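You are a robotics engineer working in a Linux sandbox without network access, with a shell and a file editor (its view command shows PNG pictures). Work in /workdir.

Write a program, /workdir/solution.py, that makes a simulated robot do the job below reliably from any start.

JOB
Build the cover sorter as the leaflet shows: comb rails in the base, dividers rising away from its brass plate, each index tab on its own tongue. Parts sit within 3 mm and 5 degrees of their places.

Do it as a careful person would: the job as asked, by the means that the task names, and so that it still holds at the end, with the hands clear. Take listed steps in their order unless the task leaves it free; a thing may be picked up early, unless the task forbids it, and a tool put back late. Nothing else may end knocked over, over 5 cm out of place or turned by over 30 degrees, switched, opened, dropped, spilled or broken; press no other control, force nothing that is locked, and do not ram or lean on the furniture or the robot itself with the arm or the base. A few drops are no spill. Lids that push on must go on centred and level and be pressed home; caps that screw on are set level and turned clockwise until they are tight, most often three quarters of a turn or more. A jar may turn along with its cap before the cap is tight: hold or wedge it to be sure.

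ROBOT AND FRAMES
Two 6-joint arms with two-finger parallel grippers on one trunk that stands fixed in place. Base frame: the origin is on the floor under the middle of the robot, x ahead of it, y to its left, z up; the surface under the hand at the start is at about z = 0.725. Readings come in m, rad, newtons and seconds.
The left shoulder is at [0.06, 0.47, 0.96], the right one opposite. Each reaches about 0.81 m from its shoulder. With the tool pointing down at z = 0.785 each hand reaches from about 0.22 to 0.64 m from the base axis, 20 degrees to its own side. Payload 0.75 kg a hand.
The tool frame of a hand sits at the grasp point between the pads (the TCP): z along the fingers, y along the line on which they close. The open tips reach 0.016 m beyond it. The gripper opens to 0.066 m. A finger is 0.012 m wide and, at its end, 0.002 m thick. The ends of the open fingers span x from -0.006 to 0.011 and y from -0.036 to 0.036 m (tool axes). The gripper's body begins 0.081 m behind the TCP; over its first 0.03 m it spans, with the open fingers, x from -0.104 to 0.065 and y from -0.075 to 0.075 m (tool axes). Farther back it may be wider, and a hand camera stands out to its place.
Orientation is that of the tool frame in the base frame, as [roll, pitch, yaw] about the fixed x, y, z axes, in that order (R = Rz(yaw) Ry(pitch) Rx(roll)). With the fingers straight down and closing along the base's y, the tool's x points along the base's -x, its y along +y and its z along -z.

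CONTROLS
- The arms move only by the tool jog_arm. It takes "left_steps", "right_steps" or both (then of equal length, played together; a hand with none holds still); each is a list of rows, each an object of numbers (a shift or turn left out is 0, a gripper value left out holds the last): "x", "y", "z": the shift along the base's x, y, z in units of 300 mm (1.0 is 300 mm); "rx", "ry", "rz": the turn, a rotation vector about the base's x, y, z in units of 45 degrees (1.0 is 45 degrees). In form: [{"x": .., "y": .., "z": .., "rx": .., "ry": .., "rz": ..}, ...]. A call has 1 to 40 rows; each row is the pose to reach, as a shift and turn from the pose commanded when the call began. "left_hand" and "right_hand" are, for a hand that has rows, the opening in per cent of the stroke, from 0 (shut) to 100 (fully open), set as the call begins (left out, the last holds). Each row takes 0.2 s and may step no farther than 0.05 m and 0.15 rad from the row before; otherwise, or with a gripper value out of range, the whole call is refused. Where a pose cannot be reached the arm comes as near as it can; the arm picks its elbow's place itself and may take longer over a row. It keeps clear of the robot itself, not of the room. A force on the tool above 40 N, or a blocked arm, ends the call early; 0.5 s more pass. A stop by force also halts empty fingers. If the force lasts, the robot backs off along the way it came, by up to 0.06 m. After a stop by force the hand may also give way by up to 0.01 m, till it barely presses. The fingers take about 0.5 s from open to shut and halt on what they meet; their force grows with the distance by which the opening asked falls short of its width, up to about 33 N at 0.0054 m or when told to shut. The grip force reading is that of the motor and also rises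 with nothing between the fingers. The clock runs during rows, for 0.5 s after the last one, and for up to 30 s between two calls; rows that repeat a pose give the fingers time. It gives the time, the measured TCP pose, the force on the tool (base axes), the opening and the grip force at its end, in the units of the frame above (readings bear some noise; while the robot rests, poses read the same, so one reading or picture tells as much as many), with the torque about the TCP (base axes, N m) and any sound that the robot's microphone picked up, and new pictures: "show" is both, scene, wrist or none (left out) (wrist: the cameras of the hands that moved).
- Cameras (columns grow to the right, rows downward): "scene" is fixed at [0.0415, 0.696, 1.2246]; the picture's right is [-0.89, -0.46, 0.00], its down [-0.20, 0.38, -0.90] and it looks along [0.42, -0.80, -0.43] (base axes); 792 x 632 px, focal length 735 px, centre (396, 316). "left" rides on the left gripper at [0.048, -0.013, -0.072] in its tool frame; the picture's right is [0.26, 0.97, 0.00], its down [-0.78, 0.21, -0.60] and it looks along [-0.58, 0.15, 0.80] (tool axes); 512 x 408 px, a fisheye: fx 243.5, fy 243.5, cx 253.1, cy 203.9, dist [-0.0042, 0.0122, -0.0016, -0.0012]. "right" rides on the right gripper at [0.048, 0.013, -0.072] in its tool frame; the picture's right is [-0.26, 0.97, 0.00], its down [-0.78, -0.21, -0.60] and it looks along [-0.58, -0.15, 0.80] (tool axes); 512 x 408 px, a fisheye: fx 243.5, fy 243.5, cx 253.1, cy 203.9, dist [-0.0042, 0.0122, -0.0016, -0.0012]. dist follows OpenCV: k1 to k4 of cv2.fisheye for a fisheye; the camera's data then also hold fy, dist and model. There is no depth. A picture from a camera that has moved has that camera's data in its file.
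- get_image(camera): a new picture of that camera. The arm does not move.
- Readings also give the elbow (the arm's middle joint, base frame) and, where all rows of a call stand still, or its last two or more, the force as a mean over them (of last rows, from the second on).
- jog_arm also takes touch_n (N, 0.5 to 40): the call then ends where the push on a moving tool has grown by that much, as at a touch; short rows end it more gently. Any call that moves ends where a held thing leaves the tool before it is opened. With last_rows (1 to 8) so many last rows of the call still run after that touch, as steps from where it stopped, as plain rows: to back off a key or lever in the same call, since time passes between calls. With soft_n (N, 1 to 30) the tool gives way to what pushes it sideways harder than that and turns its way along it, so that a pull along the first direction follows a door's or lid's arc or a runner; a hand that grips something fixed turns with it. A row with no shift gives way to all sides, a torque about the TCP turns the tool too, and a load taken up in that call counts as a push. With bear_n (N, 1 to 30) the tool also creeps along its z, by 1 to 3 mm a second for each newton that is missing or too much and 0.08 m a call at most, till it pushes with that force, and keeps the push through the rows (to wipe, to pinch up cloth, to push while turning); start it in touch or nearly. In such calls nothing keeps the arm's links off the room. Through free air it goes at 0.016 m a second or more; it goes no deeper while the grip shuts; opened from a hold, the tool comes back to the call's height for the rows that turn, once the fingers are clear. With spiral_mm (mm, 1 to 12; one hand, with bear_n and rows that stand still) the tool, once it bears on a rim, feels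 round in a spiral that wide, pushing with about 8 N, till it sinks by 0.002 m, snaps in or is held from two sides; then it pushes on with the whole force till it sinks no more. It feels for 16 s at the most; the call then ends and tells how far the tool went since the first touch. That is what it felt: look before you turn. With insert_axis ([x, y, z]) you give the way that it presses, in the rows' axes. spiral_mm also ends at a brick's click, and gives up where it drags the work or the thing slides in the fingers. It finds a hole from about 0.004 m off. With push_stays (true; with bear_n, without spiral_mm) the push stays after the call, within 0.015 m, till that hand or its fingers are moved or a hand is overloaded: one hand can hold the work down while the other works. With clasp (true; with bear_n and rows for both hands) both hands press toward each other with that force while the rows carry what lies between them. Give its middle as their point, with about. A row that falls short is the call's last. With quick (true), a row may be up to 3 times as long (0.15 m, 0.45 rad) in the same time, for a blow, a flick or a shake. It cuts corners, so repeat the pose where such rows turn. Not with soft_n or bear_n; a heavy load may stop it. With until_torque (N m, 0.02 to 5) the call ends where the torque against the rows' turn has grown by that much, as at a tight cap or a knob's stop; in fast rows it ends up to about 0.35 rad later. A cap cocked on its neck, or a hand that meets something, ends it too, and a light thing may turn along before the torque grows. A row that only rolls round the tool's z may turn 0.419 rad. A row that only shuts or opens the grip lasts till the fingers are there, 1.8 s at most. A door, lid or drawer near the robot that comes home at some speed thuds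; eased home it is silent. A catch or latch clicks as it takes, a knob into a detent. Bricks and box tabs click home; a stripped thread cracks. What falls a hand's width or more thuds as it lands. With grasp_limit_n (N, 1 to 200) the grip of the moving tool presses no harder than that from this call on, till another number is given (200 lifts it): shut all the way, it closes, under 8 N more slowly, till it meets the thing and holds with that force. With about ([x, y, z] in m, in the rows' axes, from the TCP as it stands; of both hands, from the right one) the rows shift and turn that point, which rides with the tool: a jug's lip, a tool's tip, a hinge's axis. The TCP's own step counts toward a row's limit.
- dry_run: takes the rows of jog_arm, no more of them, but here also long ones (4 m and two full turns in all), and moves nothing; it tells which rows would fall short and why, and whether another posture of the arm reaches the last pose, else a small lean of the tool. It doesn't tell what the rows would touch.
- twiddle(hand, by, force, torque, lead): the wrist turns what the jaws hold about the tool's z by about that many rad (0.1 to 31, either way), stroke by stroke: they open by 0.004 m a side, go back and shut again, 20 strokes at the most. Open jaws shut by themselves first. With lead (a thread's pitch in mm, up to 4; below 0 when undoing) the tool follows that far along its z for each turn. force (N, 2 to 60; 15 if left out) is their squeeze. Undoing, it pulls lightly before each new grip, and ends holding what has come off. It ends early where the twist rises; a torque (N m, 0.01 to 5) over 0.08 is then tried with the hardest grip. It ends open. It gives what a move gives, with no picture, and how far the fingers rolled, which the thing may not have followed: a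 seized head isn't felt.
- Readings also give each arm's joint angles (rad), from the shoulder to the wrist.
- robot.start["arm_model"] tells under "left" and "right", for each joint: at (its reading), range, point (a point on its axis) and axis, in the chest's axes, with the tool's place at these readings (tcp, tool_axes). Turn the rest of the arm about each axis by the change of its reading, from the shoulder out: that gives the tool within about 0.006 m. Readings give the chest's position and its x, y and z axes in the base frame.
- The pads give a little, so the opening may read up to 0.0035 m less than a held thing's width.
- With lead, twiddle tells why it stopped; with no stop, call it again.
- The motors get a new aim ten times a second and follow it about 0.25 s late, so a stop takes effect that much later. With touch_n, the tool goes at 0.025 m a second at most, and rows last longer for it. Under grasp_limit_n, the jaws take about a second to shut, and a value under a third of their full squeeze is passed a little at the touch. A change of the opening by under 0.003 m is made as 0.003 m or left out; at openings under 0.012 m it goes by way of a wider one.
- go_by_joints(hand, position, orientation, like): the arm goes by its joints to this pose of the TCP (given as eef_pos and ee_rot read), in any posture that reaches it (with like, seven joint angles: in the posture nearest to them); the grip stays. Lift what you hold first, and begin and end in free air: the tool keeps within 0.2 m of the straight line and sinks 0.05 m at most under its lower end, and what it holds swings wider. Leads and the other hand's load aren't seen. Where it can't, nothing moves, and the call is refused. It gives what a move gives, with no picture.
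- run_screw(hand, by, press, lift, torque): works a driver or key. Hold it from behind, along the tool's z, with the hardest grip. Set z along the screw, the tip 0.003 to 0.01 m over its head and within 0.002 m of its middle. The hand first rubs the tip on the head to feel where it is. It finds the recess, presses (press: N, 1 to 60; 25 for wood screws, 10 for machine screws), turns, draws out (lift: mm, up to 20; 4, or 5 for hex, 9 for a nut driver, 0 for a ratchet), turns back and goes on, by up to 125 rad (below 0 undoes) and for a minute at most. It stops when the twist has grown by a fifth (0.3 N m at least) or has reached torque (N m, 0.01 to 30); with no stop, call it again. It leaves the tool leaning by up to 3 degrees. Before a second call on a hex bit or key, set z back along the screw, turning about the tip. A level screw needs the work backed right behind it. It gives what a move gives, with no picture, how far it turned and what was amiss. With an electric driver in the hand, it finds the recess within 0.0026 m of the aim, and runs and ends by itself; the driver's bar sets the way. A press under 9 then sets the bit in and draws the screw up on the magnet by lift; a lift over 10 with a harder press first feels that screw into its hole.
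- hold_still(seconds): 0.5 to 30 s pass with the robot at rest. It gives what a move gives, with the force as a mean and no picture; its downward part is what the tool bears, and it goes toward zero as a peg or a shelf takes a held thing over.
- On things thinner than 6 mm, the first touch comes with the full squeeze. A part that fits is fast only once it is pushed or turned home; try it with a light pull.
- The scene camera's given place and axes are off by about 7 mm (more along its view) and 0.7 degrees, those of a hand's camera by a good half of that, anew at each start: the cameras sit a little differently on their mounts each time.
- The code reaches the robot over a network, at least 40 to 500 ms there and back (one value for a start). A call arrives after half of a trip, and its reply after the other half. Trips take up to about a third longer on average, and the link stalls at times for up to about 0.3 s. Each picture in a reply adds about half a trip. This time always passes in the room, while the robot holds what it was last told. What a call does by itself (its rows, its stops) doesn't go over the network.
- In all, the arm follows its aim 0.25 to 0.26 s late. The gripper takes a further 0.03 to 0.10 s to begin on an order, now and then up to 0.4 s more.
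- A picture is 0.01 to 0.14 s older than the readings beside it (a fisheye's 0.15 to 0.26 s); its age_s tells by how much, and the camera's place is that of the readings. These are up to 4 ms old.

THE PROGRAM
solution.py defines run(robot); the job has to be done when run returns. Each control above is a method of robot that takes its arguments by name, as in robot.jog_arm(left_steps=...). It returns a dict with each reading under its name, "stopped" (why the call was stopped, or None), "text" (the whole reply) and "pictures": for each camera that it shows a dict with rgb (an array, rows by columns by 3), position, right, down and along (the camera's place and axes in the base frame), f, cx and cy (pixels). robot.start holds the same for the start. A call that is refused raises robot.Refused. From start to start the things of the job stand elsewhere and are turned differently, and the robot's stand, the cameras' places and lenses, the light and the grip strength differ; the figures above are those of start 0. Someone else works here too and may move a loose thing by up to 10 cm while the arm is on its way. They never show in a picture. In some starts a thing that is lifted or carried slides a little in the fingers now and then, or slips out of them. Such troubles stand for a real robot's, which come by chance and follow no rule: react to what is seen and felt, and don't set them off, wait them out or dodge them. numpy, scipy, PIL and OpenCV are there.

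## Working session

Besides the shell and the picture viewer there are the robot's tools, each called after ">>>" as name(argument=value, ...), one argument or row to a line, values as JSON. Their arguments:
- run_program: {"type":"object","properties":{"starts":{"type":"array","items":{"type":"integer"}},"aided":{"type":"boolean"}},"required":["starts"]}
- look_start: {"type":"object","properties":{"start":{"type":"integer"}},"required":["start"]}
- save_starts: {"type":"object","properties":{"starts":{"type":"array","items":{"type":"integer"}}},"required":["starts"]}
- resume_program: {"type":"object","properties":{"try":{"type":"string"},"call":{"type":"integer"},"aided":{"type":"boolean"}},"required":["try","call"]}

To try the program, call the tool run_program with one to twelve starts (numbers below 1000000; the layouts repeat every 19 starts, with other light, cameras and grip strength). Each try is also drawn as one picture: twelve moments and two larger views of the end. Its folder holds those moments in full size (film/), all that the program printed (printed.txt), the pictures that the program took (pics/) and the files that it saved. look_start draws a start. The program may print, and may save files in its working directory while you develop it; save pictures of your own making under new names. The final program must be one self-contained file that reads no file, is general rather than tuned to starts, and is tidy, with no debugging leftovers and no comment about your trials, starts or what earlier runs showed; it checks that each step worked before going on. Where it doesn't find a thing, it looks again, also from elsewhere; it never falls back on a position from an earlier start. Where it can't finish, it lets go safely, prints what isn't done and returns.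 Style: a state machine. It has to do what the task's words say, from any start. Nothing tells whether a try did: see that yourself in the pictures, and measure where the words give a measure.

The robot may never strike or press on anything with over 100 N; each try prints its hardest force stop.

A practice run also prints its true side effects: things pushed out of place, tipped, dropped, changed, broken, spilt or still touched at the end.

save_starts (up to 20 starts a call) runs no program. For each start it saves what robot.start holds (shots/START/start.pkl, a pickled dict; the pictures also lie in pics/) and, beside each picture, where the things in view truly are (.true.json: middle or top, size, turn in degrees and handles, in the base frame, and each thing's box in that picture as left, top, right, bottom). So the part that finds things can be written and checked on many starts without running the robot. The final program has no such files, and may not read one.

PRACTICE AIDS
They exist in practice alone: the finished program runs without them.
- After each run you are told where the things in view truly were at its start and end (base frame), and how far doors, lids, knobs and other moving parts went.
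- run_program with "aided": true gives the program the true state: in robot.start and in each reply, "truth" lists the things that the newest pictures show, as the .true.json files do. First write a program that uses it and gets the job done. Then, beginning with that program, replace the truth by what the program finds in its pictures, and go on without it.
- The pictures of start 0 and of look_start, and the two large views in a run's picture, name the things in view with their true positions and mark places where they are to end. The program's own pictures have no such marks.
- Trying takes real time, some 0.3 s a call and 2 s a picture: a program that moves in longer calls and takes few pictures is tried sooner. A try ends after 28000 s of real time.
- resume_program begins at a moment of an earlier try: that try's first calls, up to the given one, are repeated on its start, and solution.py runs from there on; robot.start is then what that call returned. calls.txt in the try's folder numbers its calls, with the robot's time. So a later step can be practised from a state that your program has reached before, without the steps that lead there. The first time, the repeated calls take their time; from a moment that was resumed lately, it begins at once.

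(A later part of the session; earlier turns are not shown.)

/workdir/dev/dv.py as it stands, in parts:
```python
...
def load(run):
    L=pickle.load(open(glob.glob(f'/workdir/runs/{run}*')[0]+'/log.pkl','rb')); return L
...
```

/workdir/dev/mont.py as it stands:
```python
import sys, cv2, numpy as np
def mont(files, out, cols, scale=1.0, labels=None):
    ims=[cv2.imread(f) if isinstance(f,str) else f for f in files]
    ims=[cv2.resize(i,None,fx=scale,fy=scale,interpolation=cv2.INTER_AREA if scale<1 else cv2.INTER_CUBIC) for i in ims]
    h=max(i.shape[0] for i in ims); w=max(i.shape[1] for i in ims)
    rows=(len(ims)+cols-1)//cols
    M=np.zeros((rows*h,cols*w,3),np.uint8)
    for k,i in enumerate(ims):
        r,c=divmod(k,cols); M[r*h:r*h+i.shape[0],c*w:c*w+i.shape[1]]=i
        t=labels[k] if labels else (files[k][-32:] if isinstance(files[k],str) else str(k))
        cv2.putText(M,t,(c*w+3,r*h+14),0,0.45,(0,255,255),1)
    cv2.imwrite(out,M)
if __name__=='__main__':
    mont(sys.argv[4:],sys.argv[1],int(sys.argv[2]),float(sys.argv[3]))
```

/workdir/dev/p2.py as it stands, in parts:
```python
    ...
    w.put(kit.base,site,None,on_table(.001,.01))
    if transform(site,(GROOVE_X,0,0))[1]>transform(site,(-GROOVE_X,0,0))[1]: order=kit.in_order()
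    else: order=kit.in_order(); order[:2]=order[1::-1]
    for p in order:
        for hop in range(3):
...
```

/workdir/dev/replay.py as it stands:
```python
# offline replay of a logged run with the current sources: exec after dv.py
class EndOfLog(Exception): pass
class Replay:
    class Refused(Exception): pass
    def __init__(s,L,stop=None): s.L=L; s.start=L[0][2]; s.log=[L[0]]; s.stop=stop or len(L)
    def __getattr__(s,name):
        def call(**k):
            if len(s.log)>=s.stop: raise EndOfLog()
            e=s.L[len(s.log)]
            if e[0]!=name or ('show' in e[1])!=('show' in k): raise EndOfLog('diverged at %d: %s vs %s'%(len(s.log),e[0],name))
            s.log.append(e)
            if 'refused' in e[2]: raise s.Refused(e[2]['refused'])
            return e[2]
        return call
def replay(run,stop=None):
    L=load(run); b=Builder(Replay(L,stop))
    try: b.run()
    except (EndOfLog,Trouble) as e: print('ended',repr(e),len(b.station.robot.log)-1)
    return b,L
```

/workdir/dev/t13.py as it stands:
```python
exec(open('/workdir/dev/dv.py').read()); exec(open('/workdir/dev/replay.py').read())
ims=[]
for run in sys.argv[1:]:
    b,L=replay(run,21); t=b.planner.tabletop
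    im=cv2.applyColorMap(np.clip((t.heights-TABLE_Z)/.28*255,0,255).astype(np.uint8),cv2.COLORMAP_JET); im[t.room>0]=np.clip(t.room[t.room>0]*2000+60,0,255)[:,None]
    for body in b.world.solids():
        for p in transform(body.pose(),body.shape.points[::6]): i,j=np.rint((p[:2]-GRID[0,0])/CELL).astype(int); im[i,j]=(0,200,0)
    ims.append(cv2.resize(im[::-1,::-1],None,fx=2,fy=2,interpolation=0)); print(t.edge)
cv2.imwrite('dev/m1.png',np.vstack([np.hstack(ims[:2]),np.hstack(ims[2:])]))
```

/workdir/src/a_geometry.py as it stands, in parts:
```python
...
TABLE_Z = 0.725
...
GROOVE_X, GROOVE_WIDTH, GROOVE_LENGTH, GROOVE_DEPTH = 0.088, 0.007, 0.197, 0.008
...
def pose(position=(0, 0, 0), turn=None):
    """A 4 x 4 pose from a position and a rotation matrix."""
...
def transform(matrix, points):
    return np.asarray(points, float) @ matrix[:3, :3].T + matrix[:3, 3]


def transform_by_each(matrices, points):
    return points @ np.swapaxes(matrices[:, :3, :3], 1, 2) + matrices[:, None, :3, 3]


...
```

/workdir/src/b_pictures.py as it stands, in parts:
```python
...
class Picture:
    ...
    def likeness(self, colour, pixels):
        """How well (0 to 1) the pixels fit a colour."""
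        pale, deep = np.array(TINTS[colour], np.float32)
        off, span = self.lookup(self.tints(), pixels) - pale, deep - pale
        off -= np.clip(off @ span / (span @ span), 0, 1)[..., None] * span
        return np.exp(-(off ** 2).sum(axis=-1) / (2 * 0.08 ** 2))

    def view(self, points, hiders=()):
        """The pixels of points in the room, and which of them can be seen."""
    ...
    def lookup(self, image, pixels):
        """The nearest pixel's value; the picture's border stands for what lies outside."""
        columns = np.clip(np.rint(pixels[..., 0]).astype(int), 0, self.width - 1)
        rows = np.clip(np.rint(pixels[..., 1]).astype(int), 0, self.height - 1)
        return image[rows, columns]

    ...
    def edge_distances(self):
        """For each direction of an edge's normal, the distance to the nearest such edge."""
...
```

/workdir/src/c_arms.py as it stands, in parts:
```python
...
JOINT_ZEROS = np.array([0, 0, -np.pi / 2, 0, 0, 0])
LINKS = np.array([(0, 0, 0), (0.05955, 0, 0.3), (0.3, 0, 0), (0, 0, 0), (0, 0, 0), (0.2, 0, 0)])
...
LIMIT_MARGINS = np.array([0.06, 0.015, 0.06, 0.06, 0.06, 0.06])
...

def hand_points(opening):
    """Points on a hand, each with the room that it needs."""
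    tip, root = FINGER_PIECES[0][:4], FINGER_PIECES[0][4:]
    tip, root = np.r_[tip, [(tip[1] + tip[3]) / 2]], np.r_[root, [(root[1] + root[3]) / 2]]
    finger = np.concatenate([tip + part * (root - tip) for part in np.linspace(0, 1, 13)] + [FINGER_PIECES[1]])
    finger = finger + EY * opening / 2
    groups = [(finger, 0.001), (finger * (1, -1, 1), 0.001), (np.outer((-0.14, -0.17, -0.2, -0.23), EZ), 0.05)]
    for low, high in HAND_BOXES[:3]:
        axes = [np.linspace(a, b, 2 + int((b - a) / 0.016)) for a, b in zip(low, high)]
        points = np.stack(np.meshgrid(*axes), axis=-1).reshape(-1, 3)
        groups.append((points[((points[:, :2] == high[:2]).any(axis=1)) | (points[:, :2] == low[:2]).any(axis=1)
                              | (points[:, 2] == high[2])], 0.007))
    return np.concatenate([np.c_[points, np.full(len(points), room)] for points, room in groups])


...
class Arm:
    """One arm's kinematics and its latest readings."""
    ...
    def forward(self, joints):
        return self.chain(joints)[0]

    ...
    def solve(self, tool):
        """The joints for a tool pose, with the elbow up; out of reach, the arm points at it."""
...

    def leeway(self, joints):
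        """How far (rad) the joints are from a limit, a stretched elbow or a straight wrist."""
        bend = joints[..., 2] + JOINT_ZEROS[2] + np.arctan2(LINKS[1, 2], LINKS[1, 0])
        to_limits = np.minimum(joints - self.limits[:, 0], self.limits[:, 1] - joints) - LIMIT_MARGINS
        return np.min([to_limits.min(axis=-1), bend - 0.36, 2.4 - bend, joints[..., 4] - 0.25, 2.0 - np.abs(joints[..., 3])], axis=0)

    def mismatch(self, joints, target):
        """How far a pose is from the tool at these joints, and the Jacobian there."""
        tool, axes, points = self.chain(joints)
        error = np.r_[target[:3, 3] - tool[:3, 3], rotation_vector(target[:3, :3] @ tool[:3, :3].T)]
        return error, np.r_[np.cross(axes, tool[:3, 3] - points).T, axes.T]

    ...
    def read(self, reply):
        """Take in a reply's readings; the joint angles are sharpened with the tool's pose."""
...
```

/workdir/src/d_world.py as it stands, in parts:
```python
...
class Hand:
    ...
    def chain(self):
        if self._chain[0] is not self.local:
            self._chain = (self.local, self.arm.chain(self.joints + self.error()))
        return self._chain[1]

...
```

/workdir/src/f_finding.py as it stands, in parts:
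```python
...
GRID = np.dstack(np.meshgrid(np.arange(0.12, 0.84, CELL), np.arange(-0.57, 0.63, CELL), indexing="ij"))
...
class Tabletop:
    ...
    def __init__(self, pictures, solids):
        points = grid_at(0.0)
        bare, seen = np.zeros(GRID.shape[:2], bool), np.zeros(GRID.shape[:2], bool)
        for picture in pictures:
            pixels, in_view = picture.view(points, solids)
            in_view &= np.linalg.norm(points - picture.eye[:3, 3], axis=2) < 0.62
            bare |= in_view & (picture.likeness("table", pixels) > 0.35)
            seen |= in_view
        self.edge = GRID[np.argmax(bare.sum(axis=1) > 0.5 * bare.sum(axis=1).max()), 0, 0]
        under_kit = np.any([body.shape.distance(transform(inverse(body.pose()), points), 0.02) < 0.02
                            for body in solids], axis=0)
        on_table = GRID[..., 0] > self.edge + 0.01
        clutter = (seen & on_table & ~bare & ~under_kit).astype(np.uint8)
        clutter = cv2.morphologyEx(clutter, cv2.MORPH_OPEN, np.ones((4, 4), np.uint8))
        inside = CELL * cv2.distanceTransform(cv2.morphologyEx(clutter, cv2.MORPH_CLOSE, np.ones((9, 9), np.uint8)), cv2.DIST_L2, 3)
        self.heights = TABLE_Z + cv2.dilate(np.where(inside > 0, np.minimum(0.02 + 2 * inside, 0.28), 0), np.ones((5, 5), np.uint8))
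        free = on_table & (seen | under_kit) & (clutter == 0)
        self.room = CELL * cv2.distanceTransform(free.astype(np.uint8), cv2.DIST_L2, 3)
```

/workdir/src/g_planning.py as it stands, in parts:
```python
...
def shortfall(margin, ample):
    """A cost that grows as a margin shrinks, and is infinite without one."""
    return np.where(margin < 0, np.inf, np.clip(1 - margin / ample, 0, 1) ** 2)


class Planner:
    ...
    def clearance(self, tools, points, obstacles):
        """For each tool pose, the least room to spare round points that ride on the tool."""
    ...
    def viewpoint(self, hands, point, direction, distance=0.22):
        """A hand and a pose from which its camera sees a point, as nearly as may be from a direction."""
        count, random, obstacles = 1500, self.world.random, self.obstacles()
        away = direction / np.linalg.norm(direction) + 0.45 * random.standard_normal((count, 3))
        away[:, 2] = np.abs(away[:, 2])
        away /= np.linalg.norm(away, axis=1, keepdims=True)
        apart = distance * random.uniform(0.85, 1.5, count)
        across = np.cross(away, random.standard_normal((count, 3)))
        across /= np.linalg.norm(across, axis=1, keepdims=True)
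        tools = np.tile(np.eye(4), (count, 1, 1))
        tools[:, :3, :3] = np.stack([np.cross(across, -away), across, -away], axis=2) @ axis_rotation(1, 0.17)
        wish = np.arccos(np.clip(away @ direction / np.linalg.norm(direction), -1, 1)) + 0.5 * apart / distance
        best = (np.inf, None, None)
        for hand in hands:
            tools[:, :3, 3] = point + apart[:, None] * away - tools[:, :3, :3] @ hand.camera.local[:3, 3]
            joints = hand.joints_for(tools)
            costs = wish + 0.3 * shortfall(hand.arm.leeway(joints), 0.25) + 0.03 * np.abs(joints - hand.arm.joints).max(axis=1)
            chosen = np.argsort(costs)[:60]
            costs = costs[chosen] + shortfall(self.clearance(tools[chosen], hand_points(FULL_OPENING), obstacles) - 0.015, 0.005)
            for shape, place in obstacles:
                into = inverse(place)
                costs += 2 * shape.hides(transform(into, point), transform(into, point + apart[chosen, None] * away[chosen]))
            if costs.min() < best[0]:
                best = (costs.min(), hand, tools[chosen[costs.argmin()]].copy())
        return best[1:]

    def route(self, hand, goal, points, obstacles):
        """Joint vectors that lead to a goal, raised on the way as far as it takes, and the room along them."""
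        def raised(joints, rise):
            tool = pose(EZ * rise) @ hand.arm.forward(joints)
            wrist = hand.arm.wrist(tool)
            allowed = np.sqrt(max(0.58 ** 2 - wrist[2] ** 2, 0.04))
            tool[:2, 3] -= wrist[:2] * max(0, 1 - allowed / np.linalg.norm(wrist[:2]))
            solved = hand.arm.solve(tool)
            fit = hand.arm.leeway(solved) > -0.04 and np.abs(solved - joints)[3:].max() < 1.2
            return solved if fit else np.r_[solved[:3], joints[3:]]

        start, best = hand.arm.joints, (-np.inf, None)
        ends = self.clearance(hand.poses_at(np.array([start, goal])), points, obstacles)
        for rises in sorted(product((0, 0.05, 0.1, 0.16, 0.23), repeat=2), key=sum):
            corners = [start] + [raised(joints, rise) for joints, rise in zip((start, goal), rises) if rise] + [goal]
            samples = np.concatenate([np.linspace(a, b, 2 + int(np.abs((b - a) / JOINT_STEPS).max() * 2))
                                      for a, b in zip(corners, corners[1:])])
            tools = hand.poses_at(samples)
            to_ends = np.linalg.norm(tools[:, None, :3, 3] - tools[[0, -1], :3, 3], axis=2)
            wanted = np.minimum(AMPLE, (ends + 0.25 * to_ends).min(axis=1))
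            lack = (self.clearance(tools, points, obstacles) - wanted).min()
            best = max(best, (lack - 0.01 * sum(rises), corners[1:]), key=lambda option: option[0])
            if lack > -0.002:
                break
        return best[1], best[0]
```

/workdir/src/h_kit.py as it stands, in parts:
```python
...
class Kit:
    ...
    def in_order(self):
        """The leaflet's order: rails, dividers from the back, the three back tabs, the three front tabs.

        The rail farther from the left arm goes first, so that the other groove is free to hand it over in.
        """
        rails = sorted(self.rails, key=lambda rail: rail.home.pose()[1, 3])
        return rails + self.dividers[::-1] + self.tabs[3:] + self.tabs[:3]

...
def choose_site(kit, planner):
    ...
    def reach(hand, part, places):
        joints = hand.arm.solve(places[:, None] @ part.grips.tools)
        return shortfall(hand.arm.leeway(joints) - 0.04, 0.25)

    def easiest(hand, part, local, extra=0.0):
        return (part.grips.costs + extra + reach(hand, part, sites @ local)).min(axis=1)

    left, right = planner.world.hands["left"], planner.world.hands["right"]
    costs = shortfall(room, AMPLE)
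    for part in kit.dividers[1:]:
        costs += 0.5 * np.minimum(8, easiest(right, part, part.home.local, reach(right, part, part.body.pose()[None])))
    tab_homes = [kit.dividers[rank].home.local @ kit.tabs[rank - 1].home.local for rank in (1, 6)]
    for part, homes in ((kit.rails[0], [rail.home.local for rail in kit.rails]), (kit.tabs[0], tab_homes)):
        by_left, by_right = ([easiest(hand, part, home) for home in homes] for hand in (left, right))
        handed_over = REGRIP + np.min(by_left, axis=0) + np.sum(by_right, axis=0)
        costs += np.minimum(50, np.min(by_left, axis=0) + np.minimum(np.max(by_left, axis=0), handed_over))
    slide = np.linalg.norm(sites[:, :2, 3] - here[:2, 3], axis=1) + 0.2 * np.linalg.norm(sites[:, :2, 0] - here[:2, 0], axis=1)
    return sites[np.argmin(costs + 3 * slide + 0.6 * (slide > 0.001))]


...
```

View /workdir/dev/m1.png

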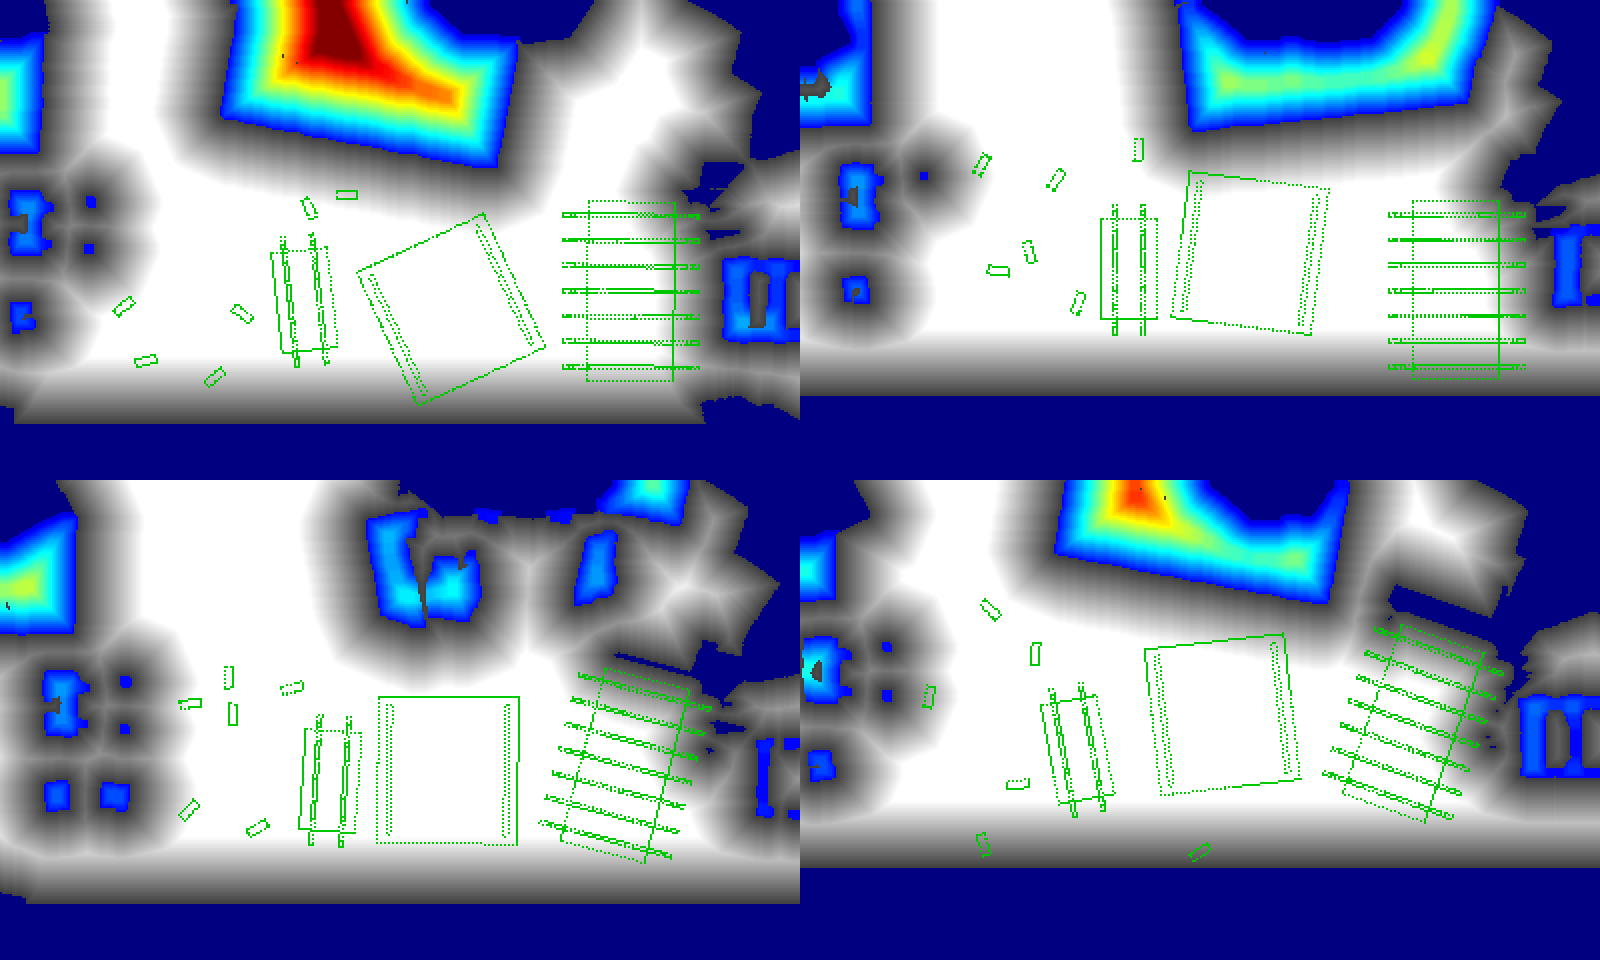

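```bash
cd /workdir && cat > dev/t14.py <<'E'
exec(open('/workdir/dev/dv.py').read()); import re
R=pickle.load(open('/workdir/runs/012_start0/rec.pkl','rb')); a=Arm('left',pickle.load(open('shots/0/start.pkl','rb')))
B=[];OK=[]
for T,t in R:
    m=re.search(r'\(row (\d+): ([^;]*);',t)
    if m is None: OK+=list(T) if 'every row' in t else []; continue
    k=int(m.group(1))-3
    if k>0: OK+=list(T[:k])
    if 'body' in m.group(2) and k>0: B.append((T[k-1]+T[k])/2)
    elif k>0: print(m.group(2))
B=np.array(B); OK=np.array(OK); print(len(B),len(OK))
def pts(T):
    tool,ax,P=a.chain(a.solve(T)); return P[:,2],P[:,3],T[:,:3,3]
e,w,t=pts(B)
for i in np.argsort(w[:,1]): print(e[i].round(3),w[i].round(3),t[i].round(3),'r %.3f'%np.hypot(*w[i,:2]))
pickle.dump((B,OK),open('dev/body.pkl','wb'))
E
python dev/t14.py
```

```text
54 2887
[0.139 0.189 1.051] [ 0.218 -0.089  0.968] [0.239 0.05  0.825] r 0.235
[0.144 0.198 1.072] [ 0.231 -0.085  1.027] [ 0.215 -0.157  0.841] r 0.246
[0.109 0.197 1.089] [ 0.16  -0.083  0.994] [ 0.231 -0.01   0.822] r 0.180
[0.135 0.206 1.096] [ 0.215 -0.077  1.039] [ 0.215 -0.039  0.843] r 0.228
[0.146 0.199 1.072] [ 0.232 -0.071  0.972] [ 0.239 -0.039  0.775] r 0.242
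[0.099 0.208 1.114] [ 0.139 -0.07   1.009] [ 0.207 -0.08   0.82 ] r 0.156
[0.103 0.189 1.073] [ 0.141 -0.065  0.918] [ 0.279 -0.049  0.774] r 0.155
[0.114 0.194 1.08 ] [ 0.164 -0.063  0.934] [0.271 0.007 0.78 ] r 0.175
[0.162 0.195 1.048] [ 0.258 -0.062  0.928] [ 0.239 -0.186  0.772] r 0.266
[0.083 0.214 1.126] [ 0.108 -0.06   1.006] [ 0.198 -0.062  0.828] r 0.124
[0.119 0.202 1.095] [ 0.176 -0.057  0.956] [ 0.271 -0.059  0.779] r 0.185
[0.147 0.213 1.102] [ 0.238 -0.053  0.998] [ 0.239 -0.052  0.798] r 0.244
[0.14  0.196 1.07 ] [ 0.213 -0.052  0.918] [0.279 0.079 0.782] r 0.219
[0.142 0.234 1.137] [ 0.225 -0.007  0.98 ] [0.239 0.058 0.791] r 0.225
[0.099 0.252 1.171] [ 0.144 -0.007  1.025] [ 0.207 -0.047  0.84 ] r 0.144
[0.18  0.241 1.123] [ 0.308 -0.006  1.01 ] [ 0.198 -0.034  0.845] r 0.309
[0.112 0.216 1.122] [0.154 0.006 0.911] [ 0.287 -0.07   0.783] r 0.154
[0.108 0.252 1.169] [0.163 0.007 1.004] [0.198 0.004 0.808] r 0.163
[0.189 0.239 1.113] [0.315 0.013 0.96 ] [ 0.198 -0.002  0.797] r 0.315
[0.128 0.261 1.173] [0.208 0.014 1.023] [0.223 0.08  0.835] r 0.208
[0.133 0.247 1.157] [0.207 0.02  0.975] [0.239 0.044 0.78 ] r 0.208
[0.173 0.258 1.15 ] [0.299 0.021 1.017] [0.207 0.064 0.845] r 0.300
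[0.206 0.249 1.113] [0.348 0.033 0.961] [0.198 0.014 0.83 ] r 0.350
[0.129 0.252 1.163] [0.196 0.043 0.959] [0.263 0.021 0.772] r 0.201
[0.152 0.261 1.164] [0.238 0.063 0.955] [0.231 0.057 0.756] r 0.246
[0.112 0.268 1.184] [0.159 0.084 0.953] [0.271 0.117 0.79 ] r 0.180
[0.137 0.297 1.201] [0.232 0.084 1.012] [0.215 0.098 0.813] r 0.247
[0.119 0.273 1.187] [0.175 0.087 0.959] [0.255 0.199 0.814] r 0.195
[0.127 0.295 1.202] [0.197 0.111 0.975] [0.223 0.117 0.777] r 0.226
[0.139 0.316 1.212] [0.238 0.125 1.003] [0.215 0.025 0.831] r 0.269
[0.176 0.284 1.173] [0.266 0.138 0.927] [ 0.239 -0.013  0.798] r 0.300
[0.118 0.308 1.213] [0.178 0.139 0.973] [0.263 0.118 0.793] r 0.225
[0.153 0.289 1.188] [0.23  0.141 0.939] [0.263 0.213 0.755] r 0.270
[0.197 0.311 1.183] [0.337 0.15  0.973] [0.198 0.139 0.829] r 0.369
[0.091 0.362 1.244] [0.148 0.159 1.031] [0.198 0.145 0.838] r 0.217
[0.106 0.293 1.205] [0.139 0.161 0.938] [0.279 0.078 0.821] r 0.213
[0.068 0.319 1.226] [0.076 0.165 0.968] [0.215 0.225 0.838] r 0.181
[0.118 0.36  1.24 ] [0.214 0.181 1.019] [0.223 0.152 0.821] r 0.280
[0.139 0.333 1.222] [0.226 0.181 0.978] [0.207 0.184 0.779] r 0.290
[0.171 0.332 1.209] [0.289 0.183 0.977] [0.215 0.056 0.842] r 0.342
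[0.116 0.335 1.229] [0.177 0.189 0.974] [0.255 0.199 0.79 ] r 0.259
[0.126 0.371 1.242] [0.244 0.193 1.032] [0.19  0.195 0.839] r 0.311
[0.154 0.332 1.216] [0.245 0.199 0.962] [0.239 0.123 0.778] r 0.315
[0.121 0.359 1.239] [0.207 0.203 0.998] [0.215 0.081 0.839] r 0.290
[0.152 0.351 1.226] [0.251 0.223 0.973] [0.198 0.218 0.78 ] r 0.335
[0.13  0.362 1.237] [0.22  0.224 0.986] [0.239 0.24  0.788] r 0.314
[0.139 0.373 1.239] [0.26  0.224 1.008] [0.215 0.15  0.828] r 0.343
[0.209 0.335 1.19 ] [0.298 0.254 0.916] [0.215 0.121 0.792] r 0.391
[0.112 0.407 1.255] [0.235 0.258 1.026] [0.198 0.243 0.83 ] r 0.349
[0.187 0.362 1.217] [0.302 0.263 0.958] [0.215 0.167 0.806] r 0.401
[0.192 0.347 1.207] [0.269 0.275 0.926] [0.247 0.182 0.751] r 0.385
[0.117 0.416 1.256] [0.241 0.301 1.008] [0.215 0.192 0.842] r 0.385
[0.079 0.447 1.264] [0.2   0.303 1.031] [0.215 0.225 0.847] r 0.363
[0.14  0.422 1.251] [0.264 0.349 0.988] [0.215 0.244 0.825] r 0.437
```

```bash
cd /workdir && cat > dev/t15.py <<'E'
exec(open('/workdir/dev/dv.py').read()); from scipy.optimize import least_squares
B,OK=pickle.load(open('dev/body.pkl','rb'))
def dist(P,X,Y,Z):
    o=np.stack([P[...,0]-X,np.abs(P[...,1])-Y,P[...,2]-Z],-1); return np.linalg.norm(np.maximum(o,0),axis=-1)+np.minimum(o.max(-1),0)
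def spare(p,T):
    X,Y,Z=p[:3]; S=p[3:].reshape(-1,4); return (dist(transform_by_each(T,S[:,:3]),X,Y,Z)-S[:,3]).min(1)
rng=np.random.default_rng(0); best=[]
for k in range(30):
    S=np.array([(0,0,0,.04),(0,.04,-.09,.08),(0,-.04,-.09,.08),(-.06,0,-.1,.06),(0,0,-.18,.08)])+rng.normal(0,.015,(5,4)); p0=np.r_[rng.uniform(.1,.17),rng.uniform(.15,.3),rng.uniform(.72,.85),S.ravel()]
    r=least_squares(lambda p:np.r_[spare(p,B),np.minimum(spare(p,OK[::3]),0),.02*(p-p0)]); best.append((r.cost,r.x))
for c,p in sorted(best,key=lambda x:x[0])[:3]: print(c,p[:3],'\n',p[3:].reshape(-1,4),spare(p,B).std(),spare(p,OK).min())
HP=hand_points(.066)
def sp2(p,T): return (dist(transform_by_each(T,HP[:,:3]),*p[:3])-HP[:,3]).min(1)-p[3]
r=least_squares(lambda p:sp2(p,B),[.15,.25,.8,.03]); print(r.x,sp2(r.x,B).round(3))
hi=OK[OK[:,2,3]>.88]; print(len(hi),np.sort(np.hypot(*hi[:,:2,3].T))[:10])
E
OMP_NUM_THREADS=1 python dev/t15.py
```

```text
Traceback (most recent call last):
  File "/workdir/dev/t15.py", line 10, in <module>
    r=least_squares(lambda p:np.r_[spare(p,B),np.minimum(spare(p,OK[::3]),0),.02*(p-p0)]); best.append((r.cost,r.x))
TypeError: least_squares() missing 1 required positional argument: 'x0'
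```

```bash
cd /workdir && sed -i 's/,.02\*(p-p0)\]);/,.02*(p-p0)],p0);/' dev/t15.py && OMP_NUM_THREADS=1 python dev/t15.py
```

```text
0.00046668021388735794 [0.2342 0.2811 0.8774] 
 [[-0.0069  0.0093 -0.0092 -0.0254]
 [-0.061  -0.0032 -0.1432  0.0186]
 [ 0.0005  0.027  -0.0445 -0.0216]
 [-0.0266 -0.0107 -0.083   0.0127]
 [-0.0174  0.0252 -0.1233 -0.0007]] 0.004000898439394614 -0.004998776528811939
0.0006736180203788279 [0.2107 0.2587 0.8631] 
 [[-0.0043  0.0107 -0.0078 -0.0042]
 [ 0.0024  0.0543 -0.0793 -0.0113]
 [-0.0179 -0.0007 -0.079   0.0308]
 [-0.066  -0.0073 -0.1208  0.035 ]
 [-0.0495 -0.0161 -0.1875  0.0779]] 0.00486087890346062 -0.0076860791963171
0.0006888586825186662 [0.1939 0.2496 0.8407] 
 [[-0.0082  0.0066 -0.0096  0.0175]
 [-0.0073  0.0236 -0.0577  0.0296]
 [ 0.0378 -0.0101 -0.0782  0.0062]
 [-0.0588  0.0018 -0.097   0.043 ]
 [-0.0129  0.0402 -0.1858  0.0737]] 0.0049476350179039445 -0.005792807512359215
[ 0.1945  0.2955  0.8446 -0.0218] [-0.011  0.001  0.004 -0.004  0.007 -0.011 -0.004  0.004  0.006 -0.002  0.002  0.002  0.008 -0.003 -0.008 -0.009  0.008 -0.005  0.    -0.009  0.     0.004  0.004  0.007  0.005 -0.01   0.007
  0.     0.004 -0.016  0.006  0.003  0.003 -0.007  0.007  0.005  0.001 -0.004  0.005 -0.022  0.004  0.007  0.006  0.006  0.009 -0.022  0.005 -0.     0.007 -0.     0.002 -0.     0.008 -0.011]
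937 [0.1304 0.1305 0.131  0.1311 0.1365 0.1384 0.1385 0.139  0.1391 0.1394]
```

```bash
cd /workdir && cat > dev/t15.py <<'E'
exec(open('/workdir/dev/dv.py').read()); from scipy.optimize import least_squares
B,OK=pickle.load(open('dev/body.pkl','rb'))
X=[pose(p,Rotation.from_euler('xyz',e).as_matrix()) for p,e in(([0.3318, -0.1308, 0.8193],[-3.112, -0.717, -0.398]),([0.3222, -0.1012, 0.7832],[-3.102, -0.466, -0.119]))]
B=np.r_[B,X]
def dist(P,X,Y,Z):
    o=np.stack([P[...,0]-X,np.abs(P[...,1])-Y,P[...,2]-Z],-1); return np.linalg.norm(np.maximum(o,0),axis=-1)+np.minimum(o.max(-1),0)
def spheres(p): return np.array([(0,0,p[3],p[4]),(p[5],0,p[6],p[7]),(0,p[8],p[9],p[10]),(0,-p[8],p[9],p[10]),(p[11],0,p[12],p[13])])
def spare(p,T):
    S=spheres(p); return (dist(transform_by_each(T,S[:,:3]),*p[:3])-S[:,3]).min(1)
rng=np.random.default_rng(0); best=[]
for k in range(20):
    p0=np.r_[.19,.26,.84,0,.015,-.07,-.11,.05,.04,-.09,.04,0,-.2,.06]; p1=p0+rng.normal(0,.015,len(p0))
    r=least_squares(lambda p:np.r_[spare(p,B),np.minimum(spare(p,OK[::3]),0),.05*(p-p0)],p1); best.append((r.cost,r.x))
for c,p in sorted(best,key=lambda x:x[0])[:2]: print(c,p[:3],'\n',spheres(p),spare(p,B).round(3),spare(p,OK).min())
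E
OMP_NUM_THREADS=1 python dev/t15.py
```

```text
0.0008574538425191612 [0.1676 0.2461 0.8256] 
 [[ 0.      0.      0.0022  0.0299]
 [-0.061   0.     -0.1342  0.0657]
 [ 0.      0.0343 -0.0155  0.0309]
 [ 0.     -0.0343 -0.0155  0.0309]
 [-0.02    0.     -0.0866  0.0845]] [ 0.006 -0.006 -0.002  0.005  0.003 -0.    -0.003 -0.     0.004 -0.001 -0.006 -0.006  0.007 -0.     0.009  0.004  0.006  0.009 -0.    -0.001  0.009 -0.007  0.009  0.002  0.002  0.006  0.
  0.001 -0.006 -0.007 -0.005 -0.001 -0.005  0.004  0.01  -0.007 -0.004 -0.002 -0.001 -0.014 -0.003 -0.003  0.005  0.001  0.012 -0.006  0.003  0.002 -0.001 -0.01  -0.004  0.003  0.005  0.002
  0.001 -0.002] -0.01047919208022248
0.0009643925394042937 [0.2279 0.2625 0.8702] 
 [[ 0.      0.     -0.0119 -0.0186]
 [-0.0201  0.     -0.0735  0.0167]
 [ 0.      0.0585 -0.1098 -0.0151]
 [ 0.     -0.0585 -0.1098 -0.0151]
 [-0.0572  0.     -0.1676  0.0373]] [ 0.012  0.004 -0.002  0.009  0.008  0.001 -0.004 -0.004  0.005 -0.003 -0.003 -0.013  0.006 -0.002  0.005 -0.     0.005  0.002  0.008  0.005 -0.     0.004  0.003 -0.002  0.006  0.001  0.012
  0.    -0.002 -0.    -0.008 -0.002 -0.001 -0.004  0.003 -0.011  0.003 -0.003 -0.003 -0.002  0.01  -0.013  0.005 -0.001  0.003 -0.002  0.005  0.003 -0.007 -0.012 -0.    -0.007  0.003 -0.003
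  0.    -0.   ] -0.012133710707659378
```

```bash
cd /workdir && cat > dev/ed.py <<'E'
def sub(p,a,b):
    p='/workdir/src/'+p if '/' not in p else p
    s=open(p).read(); assert s.count(a)>=1,(p,a); open(p,'w').write(s.replace(a,b))
def between_(p,a,b,new):
    p='/workdir/src/'+p if '/' not in p else p
    s=open(p).read(); i=s.index(a); j=s.index(b,i) if b else len(s); open(p,'w').write(s[:i]+new+s[j:])
E
python - <<'E'
exec(open('/workdir/dev/ed.py').read())
sub('c_arms.py','''

def hand_points(opening):''','''# The controller keeps balls round the hand (x, y, z, radius) off a box round the robot's stand (front, side, top).
HAND_BALLS = np.array([(0, 0, 0, 30), (-61, 0, -134, 66), (0, 25, -15, 31), (0, -25, -15, 31), (-20, 0, -87, 85)]) / 1000
STAND = (0.168, 0.246, 0.826)


def room_to_stand(tools):
    centres = transform_by_each(tools.reshape(-1, 4, 4), HAND_BALLS[:, :3])
    outside = np.linalg.norm(np.maximum(np.abs(centres) - STAND, 0), axis=2)
    return (outside - HAND_BALLS[:, 3] - 0.015).min(axis=1).reshape(tools.shape[:-2])


def hand_points(opening):''')
between_('c_arms.py','    def leeway(','    def mismatch(','''    def leeway(self, joints, tools=None):
        """How far (rad) the joints are from a limit, a stretched elbow, a straight wrist or the robot's stand."""
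        bend = joints[..., 2] + JOINT_ZEROS[2] + np.arctan2(LINKS[1, 2], LINKS[1, 0])
        to_limits = np.minimum(joints - self.limits[:, 0], self.limits[:, 1] - joints) - LIMIT_MARGINS
        to_stand = 8 * room_to_stand(self.forward(joints) if tools is None else tools)
        return np.min([to_limits.min(axis=-1), bend - 0.36, 2.4 - bend, joints[..., 4] - 0.25,
                       2.0 - np.abs(joints[..., 3]), to_stand], axis=0)

''')
sub('h_kit.py','''        joints = hand.arm.solve(places[:, None] @ part.grips.tools)
        return shortfall(hand.arm.leeway(joints) - 0.04, 0.25)''','''        tools = places[:, None] @ part.grips.tools
        return shortfall(hand.arm.leeway(hand.arm.solve(tools), tools) - 0.04, 0.25)''')
sub('g_planning.py',"lack = (self.clearance(tools, points, obstacles) - wanted).min()","lack = np.minimum(self.clearance(tools, points, obstacles) - wanted, room_to_stand(hand.arm.forward(samples))).min()")
sub('g_planning.py',"chosen = np.argsort(costs)[:60]","chosen = np.argsort(costs)[:150]")
between_('f_finding.py','        bare, seen = np.zeros','        self.edge =','''        bare, seen = np.zeros(GRID.shape[:2]), np.zeros(GRID.shape[:2])
        for picture in pictures:
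            pixels, in_view = picture.view(points, solids)
            in_view &= np.linalg.norm(points - picture.eye[:3, 3], axis=2) < 0.62
            like_table = in_view & (picture.likeness("table", pixels) > 0.35)
            brightness = picture.lookup(picture.features, pixels)[..., 0]
            if like_table.any():
                bare += like_table & (brightness < 1.45 * np.median(brightness[like_table]))
            seen += in_view
        bare, seen = bare > 0.3 * seen, seen > 0
''')
sub('f_finding.py','''        self.heights = TABLE_Z + cv2.dilate(np.where(inside > 0, np.minimum(0.02 + 2 * inside, 0.28), 0), np.ones((5, 5), np.uint8))
''','''        heights = cv2.dilate(np.where(inside > 0, np.minimum(0.02 + 2 * inside, 0.28), 0), np.ones((5, 5), np.uint8))
        behind_tall_things = np.maximum.accumulate(heights * (heights > 0.1), axis=0)
        self.heights = TABLE_Z + np.maximum(heights, behind_tall_things)
''')
E
OMP_NUM_THREADS=1 python dev/t13.py 011_start1 011_start4 011_start6 011_start7;  export OMP_NUM_THREADS=1 && (timeout 550 python dev/p2.py x 0 1 2 3 4 5 6 7 8 9 > /tmp/p2a.txt 2>&1 & timeout 550 python dev/p2.py x 10 11 12 13 14 15 16 17 18 > /tmp/p2b.txt 2>&1; wait); cat /tmp/p2a.txt /tmp/p2b.txt
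```

```text
ended EndOfLog() 20
0.19200000000000006
ended EndOfLog() 20
0.2340000000000001
ended EndOfLog() 20
0.19500000000000006
ended EndOfLog() 20
0.2460000000000001
0 edge 0.24 [ 0.415 -0.059] -89 -> [0.37  0.013] -100 (0s) purple 1.1 draw 0.9 left
   L0.1 L0.2 R0.1 R1.0 R1.0 R1.4 R0.8 R0.8 R0.8 L0.2 L1.4 L2.0 L0.0 L0.2 L0.4  10s
1 edge 0.19 [ 0.375 -0.044] -65 -> [ 0.375 -0.044] -65 (0s) draw 0.0 left
   L0.1 FAIL R0.2 R1.0 R0.8 R0.8 R0.8 R0.8 R0.8 L0.7 L1.3 L1.8 L0.0 L0.0 L0.6  11s
2 edge 0.24 [0.453 0.043] -92 -> [0.363 0.067] -92 (0s) blue 0.1 draw 0.0 left
   L0.1 L0.1 R0.2 R1.6 R1.9 R1.5 R0.9 R0.8 R0.9 L0.0 L0.1 L0.6 L0.9 L0.0 L0.4  10s
3 edge 0.29 [0.476 0.064] 85 -> [0.416 0.052] 85 (0s) draw 0.0 left
   L0.1 L0.1 R0.1 R2.4s>L0.8 R1.1 R2.4 R1.7 R4.2 R2.2 L0.5 L0.0 L0.0 L0.8 L0.2 L0.4  16s
4 edge 0.24 [ 0.464 -0.046] -97 -> [ 0.404 -0.094] -97 (1s) draw 0.2 left
   L0.1 FAIL R0.1 R0.8 R0.8 R0.8 R0.8 R0.9 R0.8 L1.6s>R0.0 L2.8s>R0.0 L1.6s>R0.0 L0.1 L0.4 L1.6  23s
5 edge 0.29 [ 0.527 -0.008] -76 -> [0.407 0.028] -87 (1s) red 0.1 draw 0.2 left
   L0.1 L0.6 R0.3 R1.9 R1.9 R1.5 R0.8 R0.8 R0.8 L0.4 L0.9 L2.9s>R0.4 L0.0 L0.0 L0.4  14s
6 edge 0.24 [ 0.402 -0.04 ] -90 -> [ 0.402 -0.04 ] -90 (0s) draw 0.0 left
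   L0.1 FAIL R0.1 R0.8 R0.8 R0.9 R0.8 R0.8 R0.8 L0.7 L1.6s>R0.0 L1.6s>R0.0 L0.0 L0.0 L0.4  18s
7 edge 0.24 [ 0.481 -0.005] -84 -> [0.361 0.031] -90 (1s) green 0.2 draw 0.0 left
   L0.1 L0.2 R0.1 R1.1 R1.1 R1.5 R0.8 R0.8 R0.9 L0.0 L0.4 L1.1 L0.0 L0.0 L0.6  10s
8 edge 0.19 [0.427 0.004] -91 -> [0.352 0.064] -91 (1s) purple 0.1 draw 0.0 left
   L0.1 L0.1 R0.1 R1.4 R1.5 R1.5 R0.8 R0.8 R1.1 L0.1 L0.1 L0.5 L0.0 L0.3 L0.4  11s
9 edge 0.24 [0.483 0.033] -103 -> [0.363 0.093] -97 (1s) yellow 0.1 draw 0.0 left
   L0.1 L0.1 R0.2 R1.9 R1.9 R1.7 R1.1 R1.1 R1.1 L1.5 L0.1 L0.4 L0.0 L0.0 L0.4  11s
10 edge 0.19 [ 0.422 -0.071] -3 -> [ 0.392 -0.059] 8 (0s) draw 0.0 right
   L0.1 L0.3 R0.1 R0.8 R0.8 R0.8 R0.8 R0.8 R0.8 L0.8 L0.5 L0.4 L1.3 L0.9 L1.2  11s
11 edge 0.24 [ 0.505 -0.04 ] 170 -> [ 0.37  -0.004] 170 (1s) draw 0.5 left
   L0.2 L0.1 R0.1 R0.8 R0.8 R1.0 R1.0 R2.0 FAIL L0.1 L0.2 L0.4 L0.1 L0.3 L0.4  11s
12 edge 0.24 [0.419 0.008] -108 -> [0.374 0.08 ] -97 (0s) purple 0.1 draw 0.0 left
   L0.1 L0.1 R0.2 R1.9 R1.9 R1.7 R1.1 R1.0 R1.0 L0.0 L0.6 L0.6 L0.0 L0.1 L0.4  11s
13 edge 0.24 [ 0.458 -0.057] -88 -> [0.368 0.003] -94 (1s) purple 0.1 draw 0.3 left
   L0.1 L0.6 R0.1 R1.0 R1.0 R1.2 R0.8 R0.9 R0.8 L0.2 L0.9 L2.2 L1.4 L0.7 L0.4  10s
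14 edge 0.24 [ 0.381 -0.093] -86 -> [ 0.381 -0.093] -86 (0s) draw 0.0 left
   L0.1 FAIL R0.1 R0.8 R0.8 R0.8 R0.8 R1.0 R0.8 L1.3 L1.5s>R0.0 L1.5s>R0.0 L0.1 L0.2 L0.7  19s
15 edge 0.24 [ 0.494 -0.064] -88 -> [ 0.434 -0.076] -88 (1s) draw 0.4 left
   L0.1 FAIL R0.1 R0.9 R0.8 R0.9 R0.8 R0.8 R0.8 L1.6s>R0.0 L1.6s>R0.0 L1.6s>R0.0 L0.1 L0.4 L1.2  23s
16 edge 0.24 [ 0.374 -0.041] -174 -> [ 0.374 -0.041] -174 (0s) yellow 2.3 yellow 0.3 draw 0.4 right
   L0.1 L0.2 R0.1 R0.8 R0.8 R0.8 R0.8 R0.8 R0.9 L0.9 L1.0 L1.2 L0.2 L0.3 L0.7  14s
17 edge 0.24 [ 0.5  -0.06] -2 -> [ 0.38  -0.012] -2 (1s) red 0.1 orange 0.9 draw 0.2 right
   L0.1 L0.2 R0.5 R1.4 R0.9 R0.8 R0.8 R0.8 R0.8 L0.2 L0.4 L0.1 L0.2 L0.2 L0.4  10s
18 edge 0.29 [ 0.466 -0.052] -89 -> [ 0.421 -0.004] -100 (0s) purple 0.1 draw 0.2 left
   L0.1 L0.6 R0.1 R1.1 R1.1 R1.5 R0.8 R0.8 R0.8 L1.7 L1.9 L1.7s>R0.2 L0.0 L0.0 L4.0  13s
```

View /workdir/dev/m1.png

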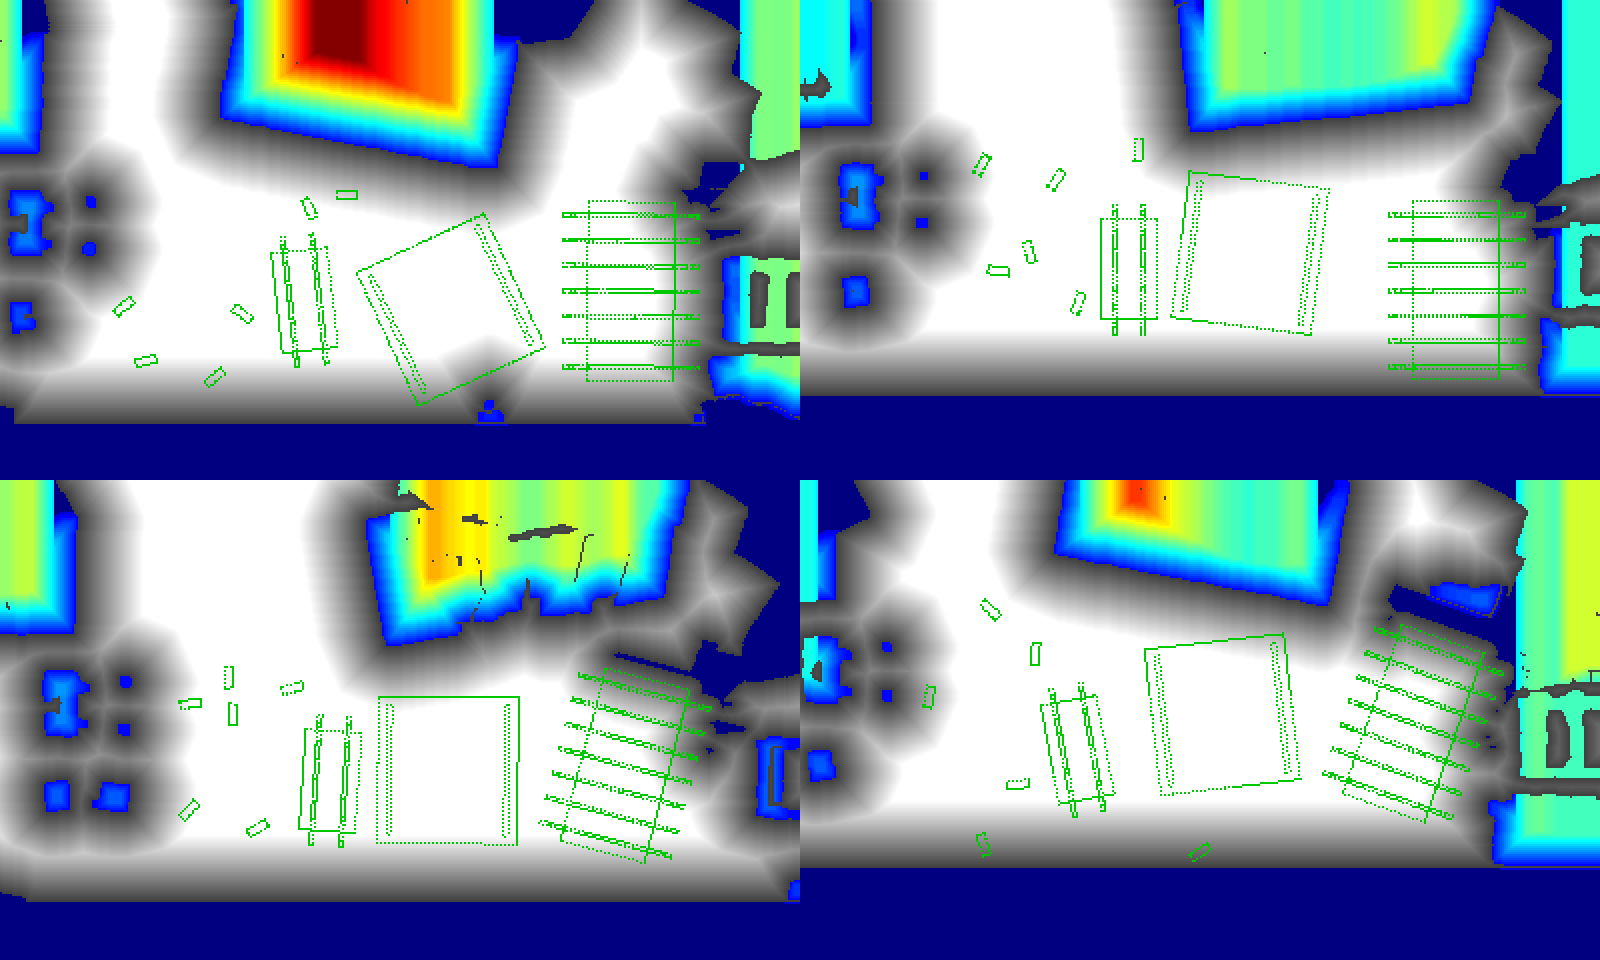

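```bash
cd /workdir && python - <<'E'
exec(open('/workdir/dev/ed.py').read())
between_('f_finding.py','            like_table = in_view','            seen += in_view','''            plain = picture.lookup(picture.edge_distances().min(axis=0), pixels) > 2.5
            bare += in_view & plain & (picture.likeness("table", pixels) > 0.35)
''')
sub('f_finding.py',"bare > 0.3 * seen","bare > 0.4 * seen")
between_('h_kit.py',"    for part in kit.dividers[1:]:\n        costs","    tab_homes",'''    for part in kit.dividers:
        from_rack = reach(right, part, part.body.pose()[None])
        costs += 0.5 * np.min([np.minimum(12, easiest(right, part, part.home.local @ turn, from_rack)) for turn in part.home.turns], axis=0)
''')
between_('/workdir/dev/p2.py',"    if transform(site,(GROOVE_X","    for p in order","    order=kit.in_order()\n")
E
OMP_NUM_THREADS=1 python dev/t13.py 011_start1 011_start4 011_start6 011_start7;  export OMP_NUM_THREADS=1 && (timeout 550 python dev/p2.py x 1 3 4 6 > /tmp/p2a.txt 2>&1 & timeout 550 python dev/p2.py x 11 14 15 18 > /tmp/p2b.txt 2>&1; wait); cat /tmp/p2a.txt /tmp/p2b.txt; python -c "
import cv2; im=cv2.imread('dev/m1.png'); cv2.imwrite('dev/m1.png',cv2.resize(im,None,fx=.6,fy=.6,interpolation=cv2.INTER_AREA))"
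```

```text
ended EndOfLog() 20
0.19800000000000006
ended EndOfLog() 20
0.2400000000000001
ended EndOfLog() 20
0.19800000000000006
ended EndOfLog() 20
0.2520000000000001
1 edge 0.19 [ 0.375 -0.044] -65 -> [ 0.375 -0.044] -65 (0s) draw 0.0 left
   L1.7s>R0.1 L0.1 R0.2 R1.0 R0.8 R0.8 R0.8 R0.8 R0.8 L0.7 L1.3 L1.8 L0.0 L0.0 L0.6  12s
3 edge 0.29 [0.476 0.064] 85 -> [0.416 0.052] 85 (0s) draw 0.0 left
   L0.1 L0.1 R0.1 R2.4s>L0.8 R1.1 R2.4 R1.7 R4.2 R2.2 L0.5 L0.0 L0.0 L0.8 L0.2 L0.4  14s
4 edge 0.24 [ 0.464 -0.046] -97 -> [ 0.404 -0.094] -97 (1s) draw 0.2 left
   L1.7s>R0.1 L0.1 R0.1 R0.8 R0.8 R0.8 R0.8 R0.9 R0.8 L1.6s>R0.0 L2.8s>R0.0 L1.6s>R0.0 L0.1 L0.4 L1.6  22s
6 edge 0.24 [ 0.402 -0.04 ] -90 -> [ 0.402 -0.04 ] -90 (0s) draw 0.0 left
   L1.8s>R0.2 L0.1 R0.1 R0.8 R0.8 R0.9 R0.8 R0.8 R0.8 L0.7 L1.6s>R0.0 L1.6s>R0.0 L0.0 L0.0 L0.4  18s
11 edge 0.24 [ 0.505 -0.04 ] 170 -> [ 0.37  -0.016] 176 (1s) draw 0.7 right
   L0.2 L0.2 R0.1 R0.8 R0.8 R0.9 R0.8 R1.1 R2.2 L0.3 L0.5 L0.8 L0.1 L0.3 L0.5  11s
14 edge 0.24 [ 0.381 -0.093] -86 -> [ 0.381 -0.093] -86 (0s) draw 0.0 left
   L1.7s>R0.1 L0.1 R0.1 R0.8 R0.8 R0.8 R0.8 R1.0 R0.8 L1.3 L1.5s>R0.0 L1.5s>R0.0 L0.1 L0.2 L0.7  19s
15 edge 0.24 [ 0.494 -0.064] -88 -> [ 0.434 -0.076] -88 (1s) draw 0.4 left
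   L1.7s>R0.1 L0.1 R0.1 R0.9 R0.8 R0.9 R0.8 R0.8 R0.8 L1.6s>R0.0 L1.6s>R0.0 L1.6s>R0.0 L0.1 L0.4 L1.2  22s
18 edge 0.29 [ 0.466 -0.052] -89 -> [ 0.421 -0.004] -100 (0s) purple 0.1 draw 0.2 left
   L0.6 L0.1 R0.1 R1.1 R1.1 R1.5 R0.8 R0.8 R0.8 L1.7 L1.9 L1.7s>R0.2 L0.0 L0.0 L4.0  12s
```

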